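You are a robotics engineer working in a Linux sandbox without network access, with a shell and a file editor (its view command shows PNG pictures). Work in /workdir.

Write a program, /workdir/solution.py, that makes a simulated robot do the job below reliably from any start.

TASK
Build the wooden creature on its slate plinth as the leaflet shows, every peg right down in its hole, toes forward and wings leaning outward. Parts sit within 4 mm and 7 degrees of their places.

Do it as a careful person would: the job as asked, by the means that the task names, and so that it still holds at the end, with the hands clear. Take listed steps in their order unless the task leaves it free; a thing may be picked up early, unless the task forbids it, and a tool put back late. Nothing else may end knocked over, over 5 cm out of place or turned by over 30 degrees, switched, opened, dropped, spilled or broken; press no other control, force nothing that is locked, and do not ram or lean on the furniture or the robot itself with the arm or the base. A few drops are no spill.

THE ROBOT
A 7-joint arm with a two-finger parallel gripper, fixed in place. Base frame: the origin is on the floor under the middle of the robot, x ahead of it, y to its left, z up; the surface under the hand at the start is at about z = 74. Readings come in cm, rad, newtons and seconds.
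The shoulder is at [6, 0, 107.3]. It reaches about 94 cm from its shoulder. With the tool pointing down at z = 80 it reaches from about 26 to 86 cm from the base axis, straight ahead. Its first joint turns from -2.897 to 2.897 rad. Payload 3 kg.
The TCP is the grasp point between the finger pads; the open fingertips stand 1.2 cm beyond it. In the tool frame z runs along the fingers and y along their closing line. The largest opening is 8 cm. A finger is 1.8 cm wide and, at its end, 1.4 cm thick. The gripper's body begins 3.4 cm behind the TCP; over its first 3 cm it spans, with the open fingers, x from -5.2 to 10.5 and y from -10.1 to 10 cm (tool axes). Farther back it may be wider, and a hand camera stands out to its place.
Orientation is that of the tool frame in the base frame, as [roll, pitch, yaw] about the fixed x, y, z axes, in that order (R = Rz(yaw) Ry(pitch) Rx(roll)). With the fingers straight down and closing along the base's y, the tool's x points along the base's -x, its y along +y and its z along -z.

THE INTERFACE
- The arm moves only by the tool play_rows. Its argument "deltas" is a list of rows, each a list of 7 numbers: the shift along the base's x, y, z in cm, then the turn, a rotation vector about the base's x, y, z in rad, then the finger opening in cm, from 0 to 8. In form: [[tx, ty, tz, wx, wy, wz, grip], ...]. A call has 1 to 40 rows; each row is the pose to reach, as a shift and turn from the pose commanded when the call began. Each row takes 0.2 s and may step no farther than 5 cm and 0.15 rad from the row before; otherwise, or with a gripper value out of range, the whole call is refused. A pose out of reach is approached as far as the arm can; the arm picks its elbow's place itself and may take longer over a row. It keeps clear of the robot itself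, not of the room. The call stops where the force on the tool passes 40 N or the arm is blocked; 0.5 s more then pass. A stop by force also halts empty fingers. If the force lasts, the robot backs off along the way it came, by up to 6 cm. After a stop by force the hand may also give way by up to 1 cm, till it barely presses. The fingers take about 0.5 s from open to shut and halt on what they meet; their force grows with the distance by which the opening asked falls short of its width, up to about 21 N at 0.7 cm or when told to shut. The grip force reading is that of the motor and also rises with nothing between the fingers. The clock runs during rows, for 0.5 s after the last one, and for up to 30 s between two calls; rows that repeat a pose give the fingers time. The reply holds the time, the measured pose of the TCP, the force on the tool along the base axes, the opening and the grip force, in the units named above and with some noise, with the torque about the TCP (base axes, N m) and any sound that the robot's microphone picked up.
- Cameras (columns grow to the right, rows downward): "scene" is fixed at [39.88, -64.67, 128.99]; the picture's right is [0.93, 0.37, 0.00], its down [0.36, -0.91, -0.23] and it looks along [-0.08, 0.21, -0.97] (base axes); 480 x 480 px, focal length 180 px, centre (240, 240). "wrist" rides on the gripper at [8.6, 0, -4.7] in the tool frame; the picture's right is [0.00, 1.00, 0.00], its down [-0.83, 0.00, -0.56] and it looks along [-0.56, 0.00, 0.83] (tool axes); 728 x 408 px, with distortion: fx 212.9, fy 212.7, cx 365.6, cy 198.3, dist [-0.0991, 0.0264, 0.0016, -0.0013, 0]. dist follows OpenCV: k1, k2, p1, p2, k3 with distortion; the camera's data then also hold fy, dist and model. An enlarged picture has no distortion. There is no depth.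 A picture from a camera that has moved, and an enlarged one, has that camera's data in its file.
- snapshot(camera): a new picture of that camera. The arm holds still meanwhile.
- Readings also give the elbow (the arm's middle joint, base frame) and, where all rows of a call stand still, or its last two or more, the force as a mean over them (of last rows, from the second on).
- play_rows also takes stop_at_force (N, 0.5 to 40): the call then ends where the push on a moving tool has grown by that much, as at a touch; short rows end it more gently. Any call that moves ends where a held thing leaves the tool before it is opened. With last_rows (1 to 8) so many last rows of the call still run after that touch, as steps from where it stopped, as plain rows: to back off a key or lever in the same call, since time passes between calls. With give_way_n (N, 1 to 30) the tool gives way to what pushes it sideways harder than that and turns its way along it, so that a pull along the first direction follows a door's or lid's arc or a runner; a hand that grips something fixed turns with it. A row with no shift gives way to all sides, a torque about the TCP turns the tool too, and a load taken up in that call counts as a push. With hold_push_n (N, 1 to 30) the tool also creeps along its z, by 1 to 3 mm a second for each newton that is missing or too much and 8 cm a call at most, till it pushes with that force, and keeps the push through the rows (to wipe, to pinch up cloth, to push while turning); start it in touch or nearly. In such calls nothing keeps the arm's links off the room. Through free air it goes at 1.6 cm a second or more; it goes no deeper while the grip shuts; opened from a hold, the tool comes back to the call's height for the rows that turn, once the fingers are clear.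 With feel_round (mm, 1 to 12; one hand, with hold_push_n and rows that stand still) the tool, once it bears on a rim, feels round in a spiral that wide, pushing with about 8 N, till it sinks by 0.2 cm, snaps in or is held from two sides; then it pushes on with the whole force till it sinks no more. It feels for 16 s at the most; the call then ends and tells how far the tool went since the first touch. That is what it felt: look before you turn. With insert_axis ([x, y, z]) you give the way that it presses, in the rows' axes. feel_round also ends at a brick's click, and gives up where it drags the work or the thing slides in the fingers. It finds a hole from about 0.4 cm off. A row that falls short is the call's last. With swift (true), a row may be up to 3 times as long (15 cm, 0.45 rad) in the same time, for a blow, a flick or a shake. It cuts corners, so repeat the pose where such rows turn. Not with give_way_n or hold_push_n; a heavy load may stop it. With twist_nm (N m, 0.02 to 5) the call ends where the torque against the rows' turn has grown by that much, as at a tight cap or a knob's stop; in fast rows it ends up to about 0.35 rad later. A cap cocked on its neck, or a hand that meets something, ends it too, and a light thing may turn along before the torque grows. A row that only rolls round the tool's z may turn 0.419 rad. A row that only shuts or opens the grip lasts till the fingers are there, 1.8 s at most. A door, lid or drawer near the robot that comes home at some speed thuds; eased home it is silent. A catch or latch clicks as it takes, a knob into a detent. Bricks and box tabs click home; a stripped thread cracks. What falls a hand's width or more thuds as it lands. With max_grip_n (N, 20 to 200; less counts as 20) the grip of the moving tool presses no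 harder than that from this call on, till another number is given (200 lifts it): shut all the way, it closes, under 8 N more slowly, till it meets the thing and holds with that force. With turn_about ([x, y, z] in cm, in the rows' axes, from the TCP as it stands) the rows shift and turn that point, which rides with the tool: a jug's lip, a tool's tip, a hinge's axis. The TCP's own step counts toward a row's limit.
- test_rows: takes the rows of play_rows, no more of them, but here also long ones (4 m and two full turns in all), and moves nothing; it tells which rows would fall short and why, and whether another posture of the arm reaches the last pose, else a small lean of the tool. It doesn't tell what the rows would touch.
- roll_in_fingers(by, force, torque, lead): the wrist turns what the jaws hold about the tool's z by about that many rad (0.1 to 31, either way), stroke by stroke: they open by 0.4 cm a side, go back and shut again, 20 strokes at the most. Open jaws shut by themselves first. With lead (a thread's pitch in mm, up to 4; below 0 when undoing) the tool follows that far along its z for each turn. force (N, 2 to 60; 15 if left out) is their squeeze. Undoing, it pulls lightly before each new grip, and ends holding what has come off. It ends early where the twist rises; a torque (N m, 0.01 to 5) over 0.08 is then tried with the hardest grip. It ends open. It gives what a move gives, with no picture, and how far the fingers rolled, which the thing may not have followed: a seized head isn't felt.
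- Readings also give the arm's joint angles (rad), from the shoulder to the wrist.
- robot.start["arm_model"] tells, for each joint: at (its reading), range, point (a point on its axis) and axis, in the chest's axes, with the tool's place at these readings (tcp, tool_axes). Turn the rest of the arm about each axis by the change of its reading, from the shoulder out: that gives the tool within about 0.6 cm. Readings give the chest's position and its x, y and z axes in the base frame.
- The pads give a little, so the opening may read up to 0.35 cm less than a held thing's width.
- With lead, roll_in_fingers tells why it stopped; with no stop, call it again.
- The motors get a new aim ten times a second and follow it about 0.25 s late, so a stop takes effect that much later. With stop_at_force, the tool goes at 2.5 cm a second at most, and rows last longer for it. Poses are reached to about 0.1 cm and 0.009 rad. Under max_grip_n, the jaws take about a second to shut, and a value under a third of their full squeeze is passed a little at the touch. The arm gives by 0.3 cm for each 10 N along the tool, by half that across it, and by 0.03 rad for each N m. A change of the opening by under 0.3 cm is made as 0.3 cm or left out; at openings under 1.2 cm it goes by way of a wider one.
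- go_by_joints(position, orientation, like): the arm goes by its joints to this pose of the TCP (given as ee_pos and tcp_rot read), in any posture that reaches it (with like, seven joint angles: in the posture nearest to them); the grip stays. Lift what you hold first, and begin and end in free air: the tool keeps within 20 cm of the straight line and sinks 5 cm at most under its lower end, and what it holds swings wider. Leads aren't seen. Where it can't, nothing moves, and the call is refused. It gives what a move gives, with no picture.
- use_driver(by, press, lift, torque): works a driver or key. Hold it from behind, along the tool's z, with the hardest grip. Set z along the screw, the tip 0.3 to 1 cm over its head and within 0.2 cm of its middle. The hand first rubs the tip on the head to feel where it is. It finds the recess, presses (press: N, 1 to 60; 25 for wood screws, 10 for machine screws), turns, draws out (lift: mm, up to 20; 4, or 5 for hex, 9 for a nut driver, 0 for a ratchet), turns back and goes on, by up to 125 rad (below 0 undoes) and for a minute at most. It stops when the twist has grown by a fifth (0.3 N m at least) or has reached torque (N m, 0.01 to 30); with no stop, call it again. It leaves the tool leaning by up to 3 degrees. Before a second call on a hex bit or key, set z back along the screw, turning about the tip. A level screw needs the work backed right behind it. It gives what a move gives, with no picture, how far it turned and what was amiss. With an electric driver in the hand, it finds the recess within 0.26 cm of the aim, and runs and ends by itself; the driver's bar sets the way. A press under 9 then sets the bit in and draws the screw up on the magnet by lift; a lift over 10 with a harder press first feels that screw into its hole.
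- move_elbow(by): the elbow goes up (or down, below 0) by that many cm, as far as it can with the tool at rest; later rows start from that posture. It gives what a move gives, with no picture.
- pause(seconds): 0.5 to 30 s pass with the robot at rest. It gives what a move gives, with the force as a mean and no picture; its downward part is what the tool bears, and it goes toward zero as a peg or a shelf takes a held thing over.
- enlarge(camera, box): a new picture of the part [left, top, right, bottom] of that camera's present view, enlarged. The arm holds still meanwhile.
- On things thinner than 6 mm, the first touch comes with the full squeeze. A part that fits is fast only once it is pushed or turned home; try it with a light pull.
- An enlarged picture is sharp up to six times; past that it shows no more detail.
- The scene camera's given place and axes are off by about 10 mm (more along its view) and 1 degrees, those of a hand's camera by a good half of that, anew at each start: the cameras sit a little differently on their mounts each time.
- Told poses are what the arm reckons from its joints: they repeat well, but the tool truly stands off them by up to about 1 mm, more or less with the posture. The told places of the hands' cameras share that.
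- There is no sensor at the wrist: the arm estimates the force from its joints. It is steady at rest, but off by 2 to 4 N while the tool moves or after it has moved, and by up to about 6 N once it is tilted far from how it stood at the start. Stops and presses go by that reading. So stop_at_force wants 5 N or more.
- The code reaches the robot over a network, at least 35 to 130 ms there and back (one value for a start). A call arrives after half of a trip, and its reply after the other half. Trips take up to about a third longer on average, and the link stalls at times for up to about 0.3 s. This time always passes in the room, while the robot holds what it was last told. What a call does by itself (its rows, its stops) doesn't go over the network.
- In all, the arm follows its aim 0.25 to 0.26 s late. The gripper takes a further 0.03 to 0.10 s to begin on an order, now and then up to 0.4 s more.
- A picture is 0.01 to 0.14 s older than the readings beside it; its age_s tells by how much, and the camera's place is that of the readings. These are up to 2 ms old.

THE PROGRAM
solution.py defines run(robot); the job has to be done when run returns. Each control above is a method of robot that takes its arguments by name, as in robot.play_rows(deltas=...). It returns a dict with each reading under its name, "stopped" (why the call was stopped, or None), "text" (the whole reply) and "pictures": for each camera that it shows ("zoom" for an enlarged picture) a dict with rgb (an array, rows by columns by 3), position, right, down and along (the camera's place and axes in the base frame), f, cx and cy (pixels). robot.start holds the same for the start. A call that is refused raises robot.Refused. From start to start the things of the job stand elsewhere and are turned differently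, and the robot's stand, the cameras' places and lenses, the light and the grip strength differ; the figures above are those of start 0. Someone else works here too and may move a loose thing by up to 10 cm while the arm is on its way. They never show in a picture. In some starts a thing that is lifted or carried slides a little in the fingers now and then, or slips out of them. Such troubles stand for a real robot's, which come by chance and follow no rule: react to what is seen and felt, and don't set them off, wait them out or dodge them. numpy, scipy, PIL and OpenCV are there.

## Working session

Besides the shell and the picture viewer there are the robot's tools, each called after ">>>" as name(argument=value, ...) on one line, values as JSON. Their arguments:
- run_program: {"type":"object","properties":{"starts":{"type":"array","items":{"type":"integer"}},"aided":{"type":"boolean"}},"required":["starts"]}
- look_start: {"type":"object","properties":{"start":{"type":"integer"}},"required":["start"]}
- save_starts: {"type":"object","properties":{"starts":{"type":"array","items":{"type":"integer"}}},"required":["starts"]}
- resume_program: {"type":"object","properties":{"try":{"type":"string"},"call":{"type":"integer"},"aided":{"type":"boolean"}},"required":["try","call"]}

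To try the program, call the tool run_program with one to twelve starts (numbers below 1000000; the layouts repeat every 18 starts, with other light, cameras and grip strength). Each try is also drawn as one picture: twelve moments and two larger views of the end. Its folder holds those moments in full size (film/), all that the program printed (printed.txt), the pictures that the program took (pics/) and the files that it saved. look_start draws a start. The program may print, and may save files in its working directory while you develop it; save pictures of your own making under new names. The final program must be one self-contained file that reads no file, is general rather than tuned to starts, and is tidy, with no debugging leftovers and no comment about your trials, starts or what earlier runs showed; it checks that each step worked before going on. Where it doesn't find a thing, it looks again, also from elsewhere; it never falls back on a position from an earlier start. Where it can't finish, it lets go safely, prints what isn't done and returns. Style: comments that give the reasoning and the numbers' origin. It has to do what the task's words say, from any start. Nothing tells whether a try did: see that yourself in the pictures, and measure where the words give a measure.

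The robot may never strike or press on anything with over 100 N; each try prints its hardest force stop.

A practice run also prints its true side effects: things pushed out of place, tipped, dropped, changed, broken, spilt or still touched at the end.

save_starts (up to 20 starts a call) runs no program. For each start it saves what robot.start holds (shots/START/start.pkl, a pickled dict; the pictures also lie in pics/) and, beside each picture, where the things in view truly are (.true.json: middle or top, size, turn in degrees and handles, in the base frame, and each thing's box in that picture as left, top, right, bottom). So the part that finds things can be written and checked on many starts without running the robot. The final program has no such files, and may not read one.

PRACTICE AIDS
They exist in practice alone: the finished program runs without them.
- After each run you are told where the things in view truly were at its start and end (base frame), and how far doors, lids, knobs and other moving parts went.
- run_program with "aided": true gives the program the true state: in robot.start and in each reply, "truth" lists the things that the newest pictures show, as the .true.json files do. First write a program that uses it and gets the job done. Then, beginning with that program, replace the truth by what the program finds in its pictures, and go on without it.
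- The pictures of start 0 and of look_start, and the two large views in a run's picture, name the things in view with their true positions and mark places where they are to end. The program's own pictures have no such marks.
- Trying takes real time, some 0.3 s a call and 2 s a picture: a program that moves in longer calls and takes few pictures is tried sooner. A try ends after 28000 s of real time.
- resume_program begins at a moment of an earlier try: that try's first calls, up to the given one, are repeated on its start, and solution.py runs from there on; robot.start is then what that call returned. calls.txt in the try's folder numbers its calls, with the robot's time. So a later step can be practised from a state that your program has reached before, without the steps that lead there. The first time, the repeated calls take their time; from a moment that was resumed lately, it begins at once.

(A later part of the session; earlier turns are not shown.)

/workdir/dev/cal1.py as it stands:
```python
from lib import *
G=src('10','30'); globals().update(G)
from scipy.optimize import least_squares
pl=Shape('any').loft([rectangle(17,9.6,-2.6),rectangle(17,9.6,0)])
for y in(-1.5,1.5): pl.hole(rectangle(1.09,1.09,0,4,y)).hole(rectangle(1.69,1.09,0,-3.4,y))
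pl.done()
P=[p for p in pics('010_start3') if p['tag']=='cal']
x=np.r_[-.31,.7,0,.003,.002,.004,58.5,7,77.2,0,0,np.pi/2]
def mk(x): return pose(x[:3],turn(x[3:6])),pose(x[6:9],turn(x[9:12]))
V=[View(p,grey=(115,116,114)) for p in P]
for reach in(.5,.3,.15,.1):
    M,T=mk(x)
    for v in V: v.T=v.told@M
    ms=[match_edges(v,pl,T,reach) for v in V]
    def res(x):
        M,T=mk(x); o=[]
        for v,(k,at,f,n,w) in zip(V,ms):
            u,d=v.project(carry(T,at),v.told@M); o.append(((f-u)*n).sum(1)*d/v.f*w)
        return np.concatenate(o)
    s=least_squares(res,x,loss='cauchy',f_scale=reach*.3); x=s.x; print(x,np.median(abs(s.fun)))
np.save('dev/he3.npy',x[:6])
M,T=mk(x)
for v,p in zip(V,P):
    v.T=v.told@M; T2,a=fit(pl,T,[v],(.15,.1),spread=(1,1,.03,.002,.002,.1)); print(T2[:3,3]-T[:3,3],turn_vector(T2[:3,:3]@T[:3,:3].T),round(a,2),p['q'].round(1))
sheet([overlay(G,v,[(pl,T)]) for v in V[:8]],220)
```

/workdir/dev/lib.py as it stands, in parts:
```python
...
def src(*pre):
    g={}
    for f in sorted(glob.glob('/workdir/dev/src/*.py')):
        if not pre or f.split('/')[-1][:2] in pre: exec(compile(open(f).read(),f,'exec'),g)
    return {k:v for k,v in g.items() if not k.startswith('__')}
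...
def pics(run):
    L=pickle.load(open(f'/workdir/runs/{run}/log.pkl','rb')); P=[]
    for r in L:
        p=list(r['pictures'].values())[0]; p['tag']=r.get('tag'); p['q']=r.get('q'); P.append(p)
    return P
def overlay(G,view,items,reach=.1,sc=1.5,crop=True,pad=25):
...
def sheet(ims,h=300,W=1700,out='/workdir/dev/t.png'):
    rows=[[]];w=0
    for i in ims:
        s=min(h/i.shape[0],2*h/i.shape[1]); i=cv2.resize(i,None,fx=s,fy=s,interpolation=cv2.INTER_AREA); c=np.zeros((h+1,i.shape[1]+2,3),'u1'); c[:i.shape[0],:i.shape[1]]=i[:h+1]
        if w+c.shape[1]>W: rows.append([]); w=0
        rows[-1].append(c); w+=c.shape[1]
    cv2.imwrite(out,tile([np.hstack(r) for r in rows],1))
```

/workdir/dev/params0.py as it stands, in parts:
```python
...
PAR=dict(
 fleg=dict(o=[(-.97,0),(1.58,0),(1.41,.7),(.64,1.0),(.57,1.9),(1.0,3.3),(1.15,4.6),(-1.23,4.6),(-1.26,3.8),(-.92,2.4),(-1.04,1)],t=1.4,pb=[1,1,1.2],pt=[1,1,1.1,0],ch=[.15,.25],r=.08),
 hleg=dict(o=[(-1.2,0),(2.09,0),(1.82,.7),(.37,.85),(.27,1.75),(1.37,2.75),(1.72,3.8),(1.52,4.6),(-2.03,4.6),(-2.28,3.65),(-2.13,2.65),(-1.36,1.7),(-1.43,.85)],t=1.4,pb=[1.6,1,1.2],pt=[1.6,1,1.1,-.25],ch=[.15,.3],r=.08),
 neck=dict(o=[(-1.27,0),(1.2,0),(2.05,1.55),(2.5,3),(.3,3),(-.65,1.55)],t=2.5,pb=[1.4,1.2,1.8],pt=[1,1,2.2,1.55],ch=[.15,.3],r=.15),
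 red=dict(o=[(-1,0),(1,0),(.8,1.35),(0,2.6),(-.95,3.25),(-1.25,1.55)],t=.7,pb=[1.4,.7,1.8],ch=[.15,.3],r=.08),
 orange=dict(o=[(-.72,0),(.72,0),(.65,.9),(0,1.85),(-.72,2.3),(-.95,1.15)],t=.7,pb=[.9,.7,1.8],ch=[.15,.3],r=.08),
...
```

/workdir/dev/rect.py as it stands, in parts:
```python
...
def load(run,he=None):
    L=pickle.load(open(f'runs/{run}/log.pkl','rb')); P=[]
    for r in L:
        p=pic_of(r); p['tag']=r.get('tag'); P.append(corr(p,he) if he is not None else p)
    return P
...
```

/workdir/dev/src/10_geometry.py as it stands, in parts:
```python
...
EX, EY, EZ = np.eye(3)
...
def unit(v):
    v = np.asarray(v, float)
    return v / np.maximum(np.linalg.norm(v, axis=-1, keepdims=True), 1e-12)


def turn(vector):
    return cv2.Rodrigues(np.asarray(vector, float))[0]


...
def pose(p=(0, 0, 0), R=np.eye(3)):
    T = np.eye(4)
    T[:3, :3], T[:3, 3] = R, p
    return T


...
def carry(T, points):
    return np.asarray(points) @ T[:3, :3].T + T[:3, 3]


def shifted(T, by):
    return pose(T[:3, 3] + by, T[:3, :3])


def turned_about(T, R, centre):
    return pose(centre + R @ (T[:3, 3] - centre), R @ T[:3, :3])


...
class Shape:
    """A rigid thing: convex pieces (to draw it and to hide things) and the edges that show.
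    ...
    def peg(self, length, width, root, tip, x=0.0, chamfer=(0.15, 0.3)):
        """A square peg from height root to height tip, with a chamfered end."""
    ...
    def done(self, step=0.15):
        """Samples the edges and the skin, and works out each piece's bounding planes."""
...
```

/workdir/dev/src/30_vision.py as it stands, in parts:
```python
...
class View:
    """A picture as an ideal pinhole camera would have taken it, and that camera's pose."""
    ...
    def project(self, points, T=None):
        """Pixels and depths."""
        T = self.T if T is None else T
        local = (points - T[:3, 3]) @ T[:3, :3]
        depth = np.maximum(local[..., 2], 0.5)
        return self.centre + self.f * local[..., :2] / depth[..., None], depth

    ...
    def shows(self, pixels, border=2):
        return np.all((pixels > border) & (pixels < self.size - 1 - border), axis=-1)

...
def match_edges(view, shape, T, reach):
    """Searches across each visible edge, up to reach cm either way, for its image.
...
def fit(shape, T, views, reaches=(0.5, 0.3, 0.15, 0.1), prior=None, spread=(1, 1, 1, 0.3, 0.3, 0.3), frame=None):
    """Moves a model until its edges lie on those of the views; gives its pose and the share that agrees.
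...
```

```bash
cd /workdir
cat > dev/shapefit.py <<'E'
from lib import *
G=src('10','30'); globals().update(G)
from scipy.optimize import least_squares
from params0 import PAR
he=np.load('/workdir/dev/he3.npy'); M=pose(he[:3],turn(he[3:]))
P=[p for r in('009_start3','010_start3') for p in pics(r) if isinstance(p['tag'],(tuple,str)) and p['rgb'].shape[1]==728]
VS=[View(p,M,(115,116,114)) for p in P]
def flat(d):
    return np.concatenate([np.ravel(v) for v in d.values()]).astype(float)
def unflat(d,x):
    o={};k=0
    for n,v in d.items():
        m=np.size(v); o[n]=x[k:k+m].reshape(np.shape(v)) if np.shape(v) else x[k]; k+=m
    return o
def plate(name):
    def b(d):
        s=Shape({'red':'red','orange':'orange','wing':'purple'}.get(name,'teal'))
        o=np.array(d['o']); 
        s.plate(o,d['t'],rounding=d['r'],lean=d.get('lean',0))
        if 'o2' in d: s.plate(d['o2'],d['t'],'orange',rounding=d['r'])
        s.peg(d['pb'][0],d['pb'][1],0,-d['pb'][2],chamfer=d['ch'])
        if 'pt' in d: h=o[:,1].max(); h=d['h'] if 'h' in d else h; s.peg(d['pt'][0],d['pt'][1],h,h+d['pt'][2],d['pt'][3],chamfer=d['ch'])
        return s
    return b
def refine(name,build,d,Ts,paint=None,sig=.15,fixed=lambda d:[],reaches=(.35,.25,.15,.1,.1),maxd=32,show=8,init=(.8,.5,.3),mirror=None,h=260):
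    x0=flat(d); x=x0.copy(); n=len(x); Ts=list(Ts); mirror=mirror or [1]*len(Ts)
    def make(x,m=1):
        dd=unflat(d,x)
        if m<0: dd['lean']=-dd['lean']
        return build(dd)
    def full(x,m=1):
        s=make(x,m).done()
        if paint: paint(s)
        return s
    use=[]
    for j,T in enumerate(Ts):
        s=full(x,mirror[j]); c=carry(T,s.middle)
        vs=[v for v in VS if v.shows(v.project(c)[0],50) and 5<v.project(c)[1]<maxd and v.f/v.project(c)[1]>22]
        Ts[j],a=fit(s,T,vs,init,spread=(.3,.3,.3,.1,.1,.1)); use+=[(j,v) for v in vs]
    off=np.zeros((len(use),3))
    for reach in reaches:
        S={m:full(x,m) for m in set(mirror)}; ms=[]
        for (j,v),o in zip(use,off):
            s=S[mirror[j]]; k,at,f,nn,w=match_edges(v,s,shifted(Ts[j],o),reach); ms.append((s.samples['edge'][k],s.samples['t'][k],at-s.samples['at'][k],f,nn,w))
        def res(y):
            E={m:make(y[:n],m).edges for m in set(mirror)}; AB={m:(np.array([e[0] for e in E[m]]),np.array([e[1] for e in E[m]])) for m in E}; out=[]
            TT=[shifted(turned_about(T,turn(y[n+6*j+3:n+6*j+6]),T[:3,3]),y[n+6*j:n+6*j+3]) for j,T in enumerate(Ts)]; O=y[n+6*len(Ts):].reshape(-1,3)
            for (j,v),o,(e,t,dl,f,nn,w) in zip(use,O,ms):
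                A,B=AB[mirror[j]]; u,dp=v.project(carry(TT[j],A[e]+t*(B-A)[e]+dl)+o); r=((f-u)*nn).sum(1)*dp/v.f; c=max(.25*reach,.025)
                out.append(w*np.sign(r)*c*np.sqrt(np.log1p((r/c)**2))/.05)
            return np.concatenate(out+[(y[:n]-x0)/sig,O.ravel()/.025,np.array(fixed(unflat(d,y[:n])))/.003]),TT,O
        s=least_squares(lambda y:res(y)[0],np.r_[x,np.zeros(6*len(Ts)),off.ravel()],max_nfev=7); x=s.x[:n]; _,Ts,off=res(s.x)
    dd=unflat(d,x); print('==',name,len(use),'views')
    for k,v in dd.items(): print(' ',k,np.round(v,2).tolist())
    for j,T in enumerate(Ts):
        s=full(x,mirror[j]); print('  mid',carry(T,s.middle),'o',T[:3,3],'x',T[:3,0],'z',T[:3,2],'size',np.ptp(s.corners,axis=0),'low',carry(T,s.corners)[:,2].min().round(2),'agree',round(fit(s,T,[v for i,v in use if i==j],(.1,))[1],2))
    pickle.dump((dd,Ts),open(f'/workdir/dev/fit_{name}.pkl','wb'))
    order=sorted(range(len(use)),key=lambda i:-use[i][1].f)[:show]
    return [overlay(G,use[i][1],[(full(x,mirror[use[i][0]]),shifted(Ts[use[i][0]],off[i]))]) for i in order]
def at(c,x,z,mid):
    x,z=unit(x),unit(z); z=unit(z-x*(x@z)); R=np.c_[x,np.cross(z,x),z]; return pose(np.array(c)-R@mid,R)
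def d(a): a=np.radians(a); return np.array([np.cos(a),np.sin(a),0])
def anyc(rule):
    def p(s):
        s.samples['colour']=np.where(rule(*s.samples['at'].T)&(s.samples['colour']=='teal'),'any',s.samples['colour'])
    return p
if __name__=='__main__':
    ims=[]
    for nm in sys.argv[1:]:
        D=PAR[nm]
        if nm=='fleg': ims+=refine(nm,plate(nm),dict(D,h=4.6),[at([67.7,-4.1,75.3],-d(49),d(-41),[.15,0,2.25]),at([70.9,30.9,75.3],-d(29),d(-61),[.15,0,2.25])],anyc(lambda x,y,z:(x>.3)&(z<.65)),fixed=lambda d:[d['o'][0,1],d['o'][1,1],d['o'][6,1]-d['h'],d['o'][7,1]-d['h']],show=5)
        if nm=='hleg': ims+=refine(nm,plate(nm),dict(D,h=4.6),[at([74.8,9.9,78.05],-d(-25),EZ,[-.1,0,2.25])],anyc(lambda x,y,z:(x>.7)&(z<.65)),fixed=lambda d:[d['o'][0,1],d['o'][1,1],d['o'][7,1]-d['h'],d['o'][8,1]-d['h']],show=5)
        if nm=='neck': ims+=refine(nm,plate(nm),dict(D,h=3.),[at([70.7,23.5,75.85],-d(-2),d(-92),[.6,0,1.7])],anyc(lambda x,y,z:x-.43*z>.6),fixed=lambda d:[d['o'][0,1],d['o'][1,1],d['o'][3,1]-d['h'],d['o'][4,1]-d['h']],show=5)
    sheet(ims,280)
E
time python3 dev/shapefit.py fleg hleg neck
```

```text
== fleg 22 views
  o [[-0.98, 0.0], [1.57, 0.0], [1.41, 0.69], [0.6, 1.0], [0.51, 2.01], [0.92, 3.43], [1.0, 4.6], [-1.37, 4.6], [-1.39, 3.82], [-0.99, 2.4], [-1.09, 0.96]]
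  t 1.44
  pb [1.01, 1.02, 1.23]
  pt [1.0, 1.01, 1.1, -0.19]
  ch [0.19, 0.26]
  r 0.08
  h 4.6
  mid [67.726 -4.144 75.286] o [66.101 -2.604 75.289] x [-0.658 -0.753 -0.003] z [ 0.753 -0.658 -0.002] size [2.959 1.439 6.925] low 74.56 agree 0.94
  mid [70.983 30.88  75.279] o [69.955 32.868 75.282] x [-0.869 -0.495  0.003] z [ 0.495 -0.869 -0.001] size [2.959 1.439 6.925] low 74.55 agree 0.86
== hleg 9 views
  o [[-1.19, 0.0], [1.96, -0.0], [1.91, 0.73], [0.4, 0.93], [0.29, 1.71], [1.4, 2.73], [1.79, 3.83], [1.59, 4.63], [-2.0, 4.63], [-2.3, 3.65], [-2.1, 2.6], [-1.33, 1.62], [-1.4, 0.79]]
  t 1.41
  pb [1.61, 1.01, 1.22]
  pt [1.61, 1.01, 1.1, -0.21]
  ch [0.2, 0.28]
  r 0.08
  h 4.63
  mid [75.001  9.753 78.026] o [74.848  9.823 75.769] x [-0.91   0.414 -0.002] z [-0.002  0.001  1.   ] size [4.264 1.407 6.952] low 74.55 agree 0.86
== neck 9 views
  o [[-1.3, -0.0], [1.29, 0.0], [2.16, 1.51], [2.7, 3.18], [0.5, 3.18], [-0.5, 1.51]]
  t 2.47
  pb [1.4, 1.22, 1.82]
  pt [1.0, 1.0, 2.01, 1.62]
  ch [0.19, 0.25]
  r 0.15
  h 3.18
  mid [70.761 23.458 75.84 ] o [71.512 25.118 75.837] x [-0.999  0.03   0.012] z [-0.03  -1.    -0.003] size [4.004 2.47  7.011] low 74.59 agree 0.88
real	0m19.193s
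user	0m28.479s
sys	0m0.716s
```

View /workdir/dev/t.png

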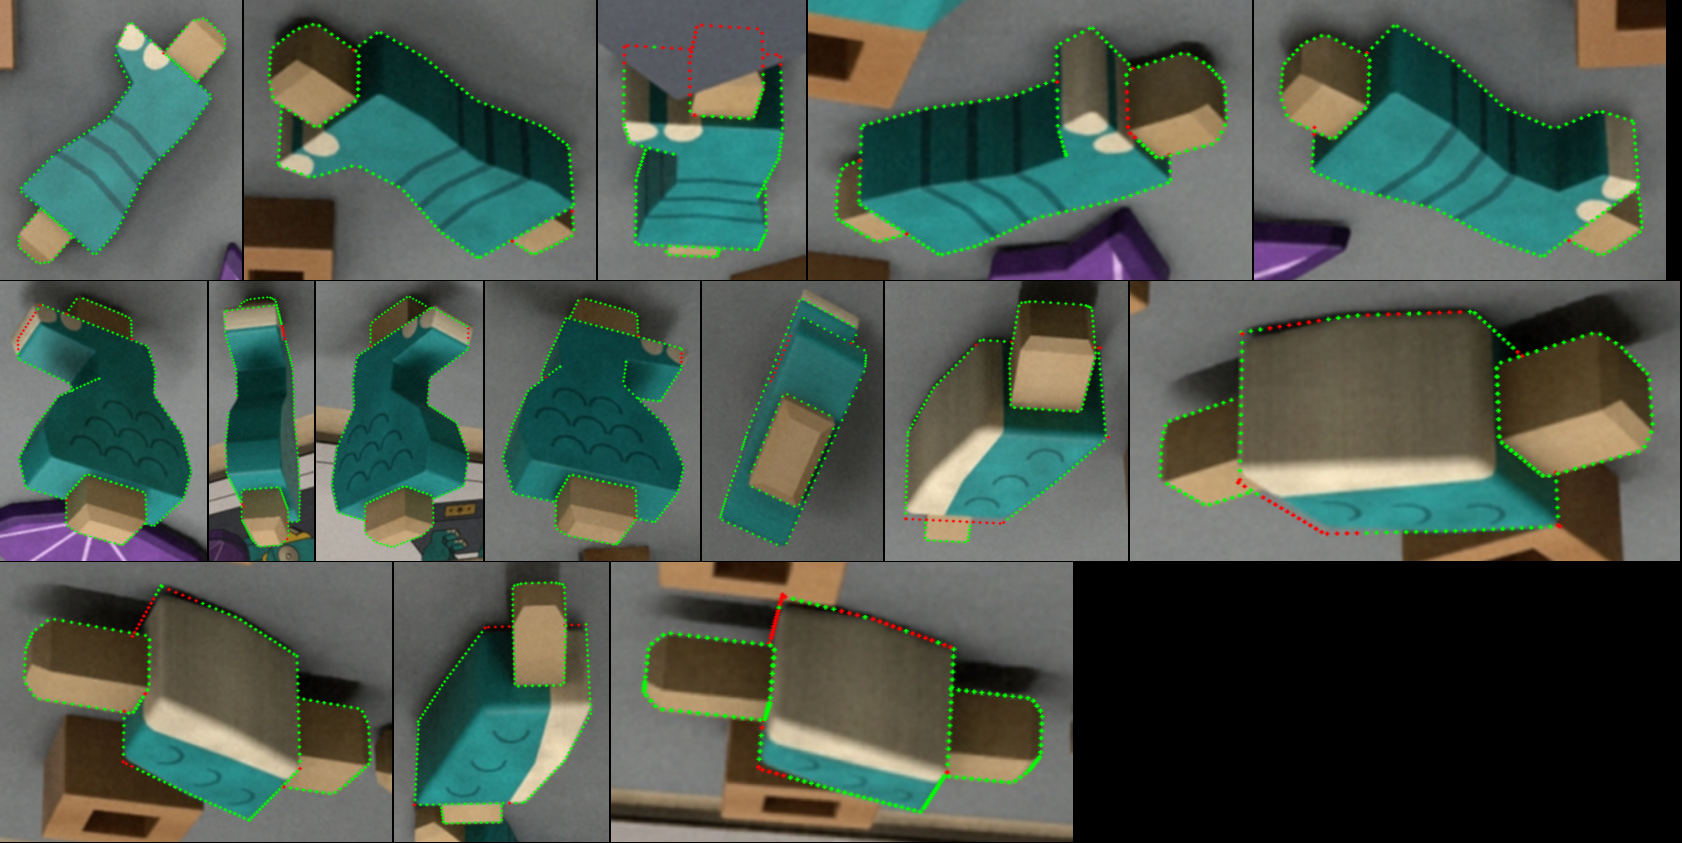

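```bash
cd /workdir && ls dev dev/src runs
```

```text
dev:
base.py
cal0.py
cal1.py
colours.py
fit_fleg.pkl
fit_hleg.pkl
fit_neck.pkl
he3.npy
layouts.pkl
lib.py
mont.py
params0.py
rect.py
scene0.png
scene1.png
shapefit.py
sheet.py
src
t.png
truths.py
truths.txt
truths2.py
wrist0.png
wrist1.png

dev/src:
10_geometry.py
30_vision.py

runs:
002_start1
003_start0
004_start3
005_start3
006_start3
008_start3
009_start3
010_start3
```

```bash
cd /workdir && cat dev/src/10_geometry.py dev/src/30_vision.py
```

```text
"""Builds the wooden creature on its slate plinth, in the order of the leaflet.

Every part has a measured model. The wrist camera is calibrated on the plinth, the parts are
found by colour and their models are fitted to the pictures' edges. For each part a grasp is
chosen that is clear of everything both where it lies and where it goes; if there is none, the
part is first stood in its holder on the parts board or laid down anew. Its place in the fingers
is measured before it is set in, and its seat is checked afterwards.

Units: cm, rad, N. Poses are 4 x 4 matrices. A part's own frame has x toward the creature's nose,
y to its left and z up, and its origin is where the part bears on the one below it.
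"""
import itertools

import cv2
import numpy as np
from scipy.spatial import ConvexHull
from scipy.spatial.transform import Rotation

EX, EY, EZ = np.eye(3)


# ---------------------------------------------------------------------------- geometry

def unit(v):
    v = np.asarray(v, float)
    return v / np.maximum(np.linalg.norm(v, axis=-1, keepdims=True), 1e-12)


def turn(vector):
    return cv2.Rodrigues(np.asarray(vector, float))[0]


def turn_vector(R):
    return Rotation.from_matrix(R).as_rotvec()


def turn_onto(a, b):
    """The shortest turn that takes direction a onto direction b."""
    axis = np.cross(a, b)
    if np.linalg.norm(axis) < 1e-9:
        axis = np.cross(a, np.eye(3)[np.argmin(np.abs(a))])
    return turn(unit(axis) * np.arccos(np.clip(np.dot(unit(a), unit(b)), -1, 1)))


def pose(p=(0, 0, 0), R=np.eye(3)):
    T = np.eye(4)
    T[:3, :3], T[:3, 3] = R, p
    return T


def inverse(T):
    return pose(-T[:3, :3].T @ T[:3, 3], T[:3, :3].T)


def carry(T, points):
    return np.asarray(points) @ T[:3, :3].T + T[:3, 3]


def shifted(T, by):
    return pose(T[:3, 3] + by, T[:3, :3])


def turned_about(T, R, centre):
    return pose(centre + R @ (T[:3, 3] - centre), R @ T[:3, :3])


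def heading(T):
    return np.arctan2(T[1, 0], T[0, 0])


def between(A, B, t):
    R = turn(t * turn_vector(B[:3, :3] @ A[:3, :3].T)) @ A[:3, :3]
    return pose(A[:3, 3] + t * (B[:3, 3] - A[:3, 3]), R)


def apart(A, B):
    """Distance and angle between two poses."""
    return np.linalg.norm(A[:3, 3] - B[:3, 3]), np.linalg.norm(turn_vector(B[:3, :3] @ A[:3, :3].T))


def convex_pieces(outline):
    """Cuts a counter-clockwise polygon into convex ones; gives lists of its corner numbers."""
    def left(a, b, c):
        (ux, uy), (vx, vy) = outline[b] - outline[a], outline[c] - outline[a]
        return ux * vy - uy * vx

    def split(ring):
        n = len(ring)
        hollow = [k for k in range(n) if left(ring[k - 1], ring[k], ring[(k + 1) % n]) < -1e-9]
        if not hollow:
            return [ring]
        ring = ring[hollow[0]:] + ring[:hollow[0]]
        a = ring[0]
        for k in sorted(range(2, n - 1), key=lambda k: np.linalg.norm(outline[ring[k]] - outline[a])):
            b = ring[k]
            inward = left(a, ring[1], b) > 0 or left(ring[-1], a, b) > 0
            crossed = any(left(a, b, c) * left(a, b, d) < 0 and left(c, d, a) * left(c, d, b) < 0
                          for c, d in zip(ring, ring[1:] + [a]))
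            if inward and not crossed:
                return split(ring[:k + 1]) + split(ring[k:] + [a])
        return [ring]
    return split(list(range(len(outline))))


def rectangle(length, width, z, x=0.0, y=0.0):
    return np.array([[x + sx * length / 2, y + sy * width / 2, z]
                     for sx, sy in ((1, -1), (1, 1), (-1, 1), (-1, -1))])


def circle(radius, z, x=0.0, y=0.0, n=20):
    a = np.arange(n) * 2 * np.pi / n
    return np.c_[x + radius * np.cos(a), y + radius * np.sin(a), np.full(n, z)]


class Shape:
    """A rigid thing: convex pieces (to draw it and to hide things) and the edges that show.

    An edge is an OUTLINE, seen where one of its two faces is turned away from the camera, a RIM,
    where a face meets a dark hole, or a SEAM, where a peg leaves the painted wood.
    """
    OUTLINE, RIM, SEAM = range(3)

    def __init__(self, colour):
        self.colour, self.pieces, self.edges = colour, [], []

    def _edge(self, a, b, n1, n2, kind, colour, rounding=0.0):
        self.edges.append((a, b, n1, n2, kind, colour or self.colour, rounding))

    def loft(self, rings, colour=None, rounding=0.0, pieces=None):
        """A solid through rings of corresponding corners, each counter-clockwise about the way on."""
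        rings = np.asarray(rings, float)
        ahead = np.roll(rings, -1, 1)
        sides = unit(np.cross(ahead[1:] - rings[:-1], rings[1:] - ahead[:-1]))
        caps = unit(np.cross(rings, ahead).sum(1))
        faces = np.concatenate([-caps[:1, None] + 0 * sides[:1], sides, caps[-1:, None] + 0 * sides[:1]])
        for i, k in np.ndindex(rings.shape[:2]):
            self._edge(rings[i, k], ahead[i, k], faces[i, k], faces[i + 1, k], self.OUTLINE, colour, rounding)
            if i:
                self._edge(rings[i - 1, k], rings[i, k], faces[i, k - 1], faces[i, k], self.OUTLINE, colour, rounding)
        for corners in pieces or [slice(None)]:
            self.pieces.append((rings[:, corners].reshape(-1, 3), colour or self.colour))
        return self

    def plate(self, outline, thickness, colour=None, rounding=0.08, lean=0.0):
        """A counter-clockwise (x, z) outline sawn from a board; lean is its shift in y per cm of height."""
        outline = np.asarray(outline, float)
        x, z = outline.T
        rings = [np.c_[x, side * thickness / 2 + lean * z, z] for side in (1, -1)]
        return self.loft(rings, colour, rounding, convex_pieces(outline))

    def peg(self, length, width, root, tip, x=0.0, chamfer=(0.15, 0.3)):
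        """A square peg from height root to height tip, with a chamfered end."""
        inset, run = chamfer
        rings = [rectangle(length, width, root, x), rectangle(length, width, tip - np.sign(tip - root) * run, x),
                 rectangle(length - 2 * inset, width - 2 * inset, tip, x)]
        self.loft(rings if tip > root else rings[::-1], "peg")
        for a, b in zip(rings[0], np.roll(rings[0], -1, 0)):
            side = unit(np.cross(b - a, EZ))
            self._edge(a, b, side, side, self.SEAM, "peg")
        return self

    def hole(self, ring, up=1):
        for a, b in zip(ring, np.roll(ring, -1, 0)):
            self._edge(a, b, up * EZ, unit(np.cross(EZ, b - a)), self.RIM, None)
        return self

    def done(self, step=0.15):
        """Samples the edges and the skin, and works out each piece's bounding planes."""
        a, b, n1, n2, kind, colour, rounding = map(np.array, zip(*self.edges))
        counts = np.ceil(np.linalg.norm(b - a, axis=1) / step).astype(int)
        k = np.repeat(np.arange(len(a)), counts)
        t = np.concatenate([(np.arange(n) + 0.5) / n for n in counts])[:, None]
        self.samples = dict(edge=k, t=t, at=a[k] + t * (b - a)[k], along=unit(b - a)[k], n1=n1[k], n2=n2[k],
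                            kind=kind[k], colour=colour[k], rounding=rounding[k])
        self.planes = [np.unique(ConvexHull(p).equations.round(5), axis=0) for p, _ in self.pieces]
        self.corners = np.vstack([p for p, _ in self.pieces])
        self.middle = (self.corners.min(0) + self.corners.max(0)) / 2
        self.radius = np.linalg.norm(self.corners - self.middle, axis=1).max()
        return self

    def hides(self, eye, points, slack=0.03):
        """Which points are hidden from the eye by this shape (all in its own frame)."""
        hidden = np.zeros(len(points), bool)
        for planes in self.planes:
            d0 = points @ planes[:, :3].T + planes[:, 3] + slack
            d1 = planes[:, :3] @ eye + planes[:, 3] + slack
            t = d0 / np.where(np.abs(d0 - d1) < 1e-9, 1e-9, d0 - d1)
            enter = np.where(d0 > 0, np.where(d1 > 0, 2, t), 0).max(1)
            leave = np.where((d0 <= 0) & (d1 > 0), t, 1).min(1)
            hidden |= enter < leave
        return hidden


# ---------------------------------------------------------------------------- pictures

def ramp(x, low, high):
    return np.clip((x - low) / (high - low), 0, 1)


def tint(rgb):
    """Redness, blueness and lightness of colours that are scaled so that the grey mat reads 100."""
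    r, g, b = np.moveaxis(np.log(np.maximum(rgb, 0) + 10), -1, 0)
    return r - g, b - g, (r + g + b) / 3 - np.log(110)


def likeness(colour, rgb):
    """From 0 to 1, how much pixels look like a paint. The ramps lie between the paints' measured tints."""
    red, blue, light = tint(rgb)
    if colour == "teal":
        return ramp(-red, 0.2, 0.45)
    if colour == "purple":
        return ramp(blue, 0.15, 0.35) * ramp(red, 0.03, 0.15)
    if colour == "yellow":
        return ramp(-blue, 0.6, 0.85) * ramp(-red, -0.42, -0.3)
    if colour == "orange":
        return ramp(red - blue, 0.95, 1.25) * ramp(red, 0.3, 0.42) * ramp(-blue - 0.7 * red, 0.0, 0.2)
    if colour == "red":
        return ramp(red, 0.65, 0.9)
    if colour in ("peg", "holder"):
        return ramp(red - blue, 0.15, 0.35) * ramp(-red, -0.9, -0.7) * ramp(-blue, 0.0, 0.1)
    if colour == "cream":
        return ramp(red - blue, 0.05, 0.14) * ramp(-red, -0.3, -0.2) * ramp(-blue, 0.0, 0.06)
    if colour == "grey":
        return ramp(-np.hypot(red, blue), -0.22, -0.1)
    return np.ones_like(light)


class View:
    """A picture as an ideal pinhole camera would have taken it, and that camera's pose."""

    def __init__(self, picture, mount=np.eye(4), grey=(130, 130, 130)):
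        self.f, self.centre = picture["f"], np.array([picture["cx"], picture["cy"]]) - 0.5
        self.raw = picture["rgb"]
        if picture.get("dist") is not None:
            lens = np.array([[self.f, 0, self.centre[0]], [0, picture["fy"], self.centre[1]], [0, 0, 1]])
            ideal = lens.copy()
            ideal[1, 1] = self.f
            self.raw = cv2.undistort(self.raw, lens, np.asarray(picture["dist"], float), None, ideal)
        self.size = np.array(self.raw.shape[1::-1])
        axes = Rotation.from_matrix(np.c_[picture["right"], picture["down"], picture["along"]]).as_matrix()
        self.told = pose(picture["position"], axes)
        self.T = self.told @ mount
        self.rgb = cv2.GaussianBlur(self.raw.astype(np.float32), (0, 0), 0.7) * (100 / np.float32(grey))
        self.blockers = []      # (shape, pose) of what may stand in the line of sight
        self.masks = {}

    def project(self, points, T=None):
        """Pixels and depths."""
        T = self.T if T is None else T
        local = (points - T[:3, 3]) @ T[:3, :3]
        depth = np.maximum(local[..., 2], 0.5)
        return self.centre + self.f * local[..., :2] / depth[..., None], depth

    def on_level(self, pixels, z):
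        ray = np.insert((np.asarray(pixels) - self.centre) / self.f, 2, 1, axis=-1) @ self.T[:3, :3].T
        return self.T[:3, 3] + ray * ((z - self.T[2, 3]) / np.minimum(ray[..., 2:], -1e-3))

    def shows(self, pixels, border=2):
        return np.all((pixels > border) & (pixels < self.size - 1 - border), axis=-1)

    def sample(self, pixels, image=None):
        pixels = pixels.astype(np.float32)
        return cv2.remap(self.rgb if image is None else image, pixels[..., 0], pixels[..., 1],
                         cv2.INTER_LINEAR, borderMode=cv2.BORDER_REPLICATE)

    def mask(self, colour):
        if colour not in self.masks:
            self.masks[colour] = likeness(colour, self.rgb).astype(np.float32)
        return self.masks[colour]


# ---------------------------------------------------------------------------- fitting models to edges

def visible_edges(view, shape, T):
    """The edge samples that the view should show: their numbers, their places, and the way outward."""
    s = shape.samples
    eye = carry(inverse(T), view.T[:3, 3])
    sight = unit(eye - s["at"])
    f1, f2 = (s["n1"] * sight).sum(1), (s["n2"] * sight).sum(1)
    outline = s["kind"] == Shape.OUTLINE
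    k = np.flatnonzero(np.where(outline, f1 * f2 < 0, f1 > 0.2) & (np.abs((s["along"] * sight).sum(1)) < 0.95))
    k = k[view.shows(view.project(carry(T, s["at"][k]))[0], 6)]
    k = k[~shape.hides(eye, s["at"][k])]
    n1, n2, kind = s["n1"][k], s["n2"][k], s["kind"][k, None]
    out = unit(np.cross(s["along"][k], sight[k]))
    toward = np.where(kind == Shape.OUTLINE, n1 + n2, np.where(kind == Shape.RIM, n2, -np.sign(
        shape.middle[2] - s["at"][k, 2:]) * -EZ))
    out *= np.sign((out * toward).sum(1))[:, None]
    # A rounded edge stands back from the sharp one by its radius times this.
    back = ((n1 + n2) * out).sum(1) / np.maximum(1 + (n1 * n2).sum(1), 0.3) - 1
    at = s["at"][k] - out * (s["rounding"][k] * np.maximum(back, 0))[:, None]
    clear = np.ones(len(k), bool)
    for other, where in view.blockers:
        if other is not shape or apart(where, T)[0] > 1.5:
            into = inverse(where)
            clear &= ~other.hides(carry(into, view.T[:3, 3]), carry(into @ T, at + 0.05 * sight[k]))
    return k[clear], at[clear], out[clear]


def match_edges(view, shape, T, reach):
    """Searches across each visible edge, up to reach cm either way, for its image.

    Gives the samples' numbers and own places, the pixels found, the search directions and weights.
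    """
    k, at, out = visible_edges(view, shape, T)
    if len(k) == 0:
        return k, at, np.zeros((0, 2)), np.zeros((0, 2)), np.zeros(0)
    s = shape.samples
    u, depth = view.project(carry(T, at))
    along = unit(view.project(carry(T, at + 0.01 * s["along"][k]))[0] - u)
    normal = np.c_[along[:, 1], -along[:, 0]]
    normal *= np.sign((normal * (view.project(carry(T, at + 0.01 * out))[0] - u)).sum(1))[:, None]
    span = max(reach * view.f / np.median(depth), 1.5)
    step = max(0.75, span / 16)
    half = int(np.ceil(span / step))
    offsets = np.arange(-half - 4, half + 5) * step
    line = u[:, None] + offsets[None, :, None] * normal[:, None]
    rgb = sum(view.sample(line + t * along[:, None]) for t in (-1.5, 0, 1.5)) / 3
    red, blue, light = tint(rgb)

    def jump(x, d):
        return x[:, 4 + d:x.shape[1] - 4 + d] - x[:, 4 - d:x.shape[1] - 4 - d]

    kind, colour = s["kind"][k, None], s["colour"][k]
    # Shadows change lightness alone, so along outlines a change of hue counts for more.
    strength = np.where(kind == Shape.RIM, np.maximum(-jump(light, 2), 0),
                        np.sqrt(jump(red, 2) ** 2 + jump(blue, 2) ** 2 + 0.3 * jump(light, 2) ** 2))
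    like = np.ones(light.shape)
    for c in set(colour):
        like[colour == c] = likeness(c, rgb[colour == c])
    painted = (colour != "any")[:, None] & (kind != Shape.RIM)
    fits = np.where(painted, (0.1 + 0.9 * like[:, :-8]) * (1 - 0.65 * like[:, 8:]), 0.5)
    score = strength / (strength + 0.12) * fits
    best = (score * np.exp(-0.4 * (offsets[4:-4] / span) ** 2) * (1 + 0.1 * np.log(strength + 0.01))).argmax(1)
    # Blur mixes the two sides' colours, so the edge lies at the centre of the change in plain RGB.
    rows = np.arange(len(k))[:, None]
    near = rgb[rows, best[:, None] + np.arange(9)]
    slope = np.maximum((np.diff(near, axis=1) * unit(near[:, 6] - near[:, 2])[:, None]).sum(2), 0) ** 2
    slope *= np.exp(-0.5 * ((np.arange(8) - 3.5) / 2.5) ** 2)
    found = offsets[best + 4] + step * (slope @ (np.arange(8) - 3.5)) / (slope.sum(1) + 1e-6)
    return k, at, u + found[:, None] * normal, normal, ramp(score[rows[:, 0], best], 0.05, 0.3)


def fit(shape, T, views, reaches=(0.5, 0.3, 0.15, 0.1), prior=None, spread=(1, 1, 1, 0.3, 0.3, 0.3), frame=None):
    """Moves a model until its edges lie on those of the views; gives its pose and the share that agrees.

    spread says how far it may be from the prior pose: shifts of the frame's origin and turns about
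    it, in the frame's axes (if left out, the model's middle with the base's axes).
    """
    prior = T if prior is None else prior
    frame = pose(carry(prior, shape.middle)) if frame is None else frame
    axes, pivot = frame[:3, :3], carry(inverse(prior), frame[:3, 3])
    stiffness = 1 / np.square(spread)
    agree = 0.0
    for reach in reaches:
        matches = [(v, *match_edges(v, shape, T, reach)[1:]) for v in views]
        if sum(len(m[1]) for m in matches) < 10:
            return T, 0.0
        for _ in range(5):
            rows, errors, weights = [], [], []
            for view, at, found, normal, weight in matches:
                X = carry(T, at)
                u, depth = view.project(X)
                g = np.c_[normal, -(normal * (u - view.centre)).sum(1) / view.f] @ view.T[:3, :3].T
                rows.append(np.c_[g @ axes, np.cross(X - carry(T, pivot), g) @ axes])
                errors.append((normal * (found - u)).sum(1) * depth / view.f)
                weights.append(weight)
            J, e, w = np.vstack(rows), np.concatenate(errors), np.concatenate(weights)
            # Neighbouring samples share their errors, so each counts as good to 0.7 mm only.
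            robust = w / (1 + (e / max(0.3 * reach, 0.03)) ** 2) ** 2 / 0.07 ** 2
            gone = np.r_[(carry(T, pivot) - frame[:3, 3]) @ axes, turn_vector(T[:3, :3] @ prior[:3, :3].T) @ axes]
            x = np.linalg.solve(J.T @ (robust[:, None] * J) + np.diag(stiffness), J.T @ (robust * e) - stiffness * gone)
            T = shifted(turned_about(T, turn(axes @ x[3:]), carry(T, pivot)), axes @ x[:3])
        agree = float(np.mean((w > 0.3) & (np.abs(e) < 0.06)))
    return T, agree
```

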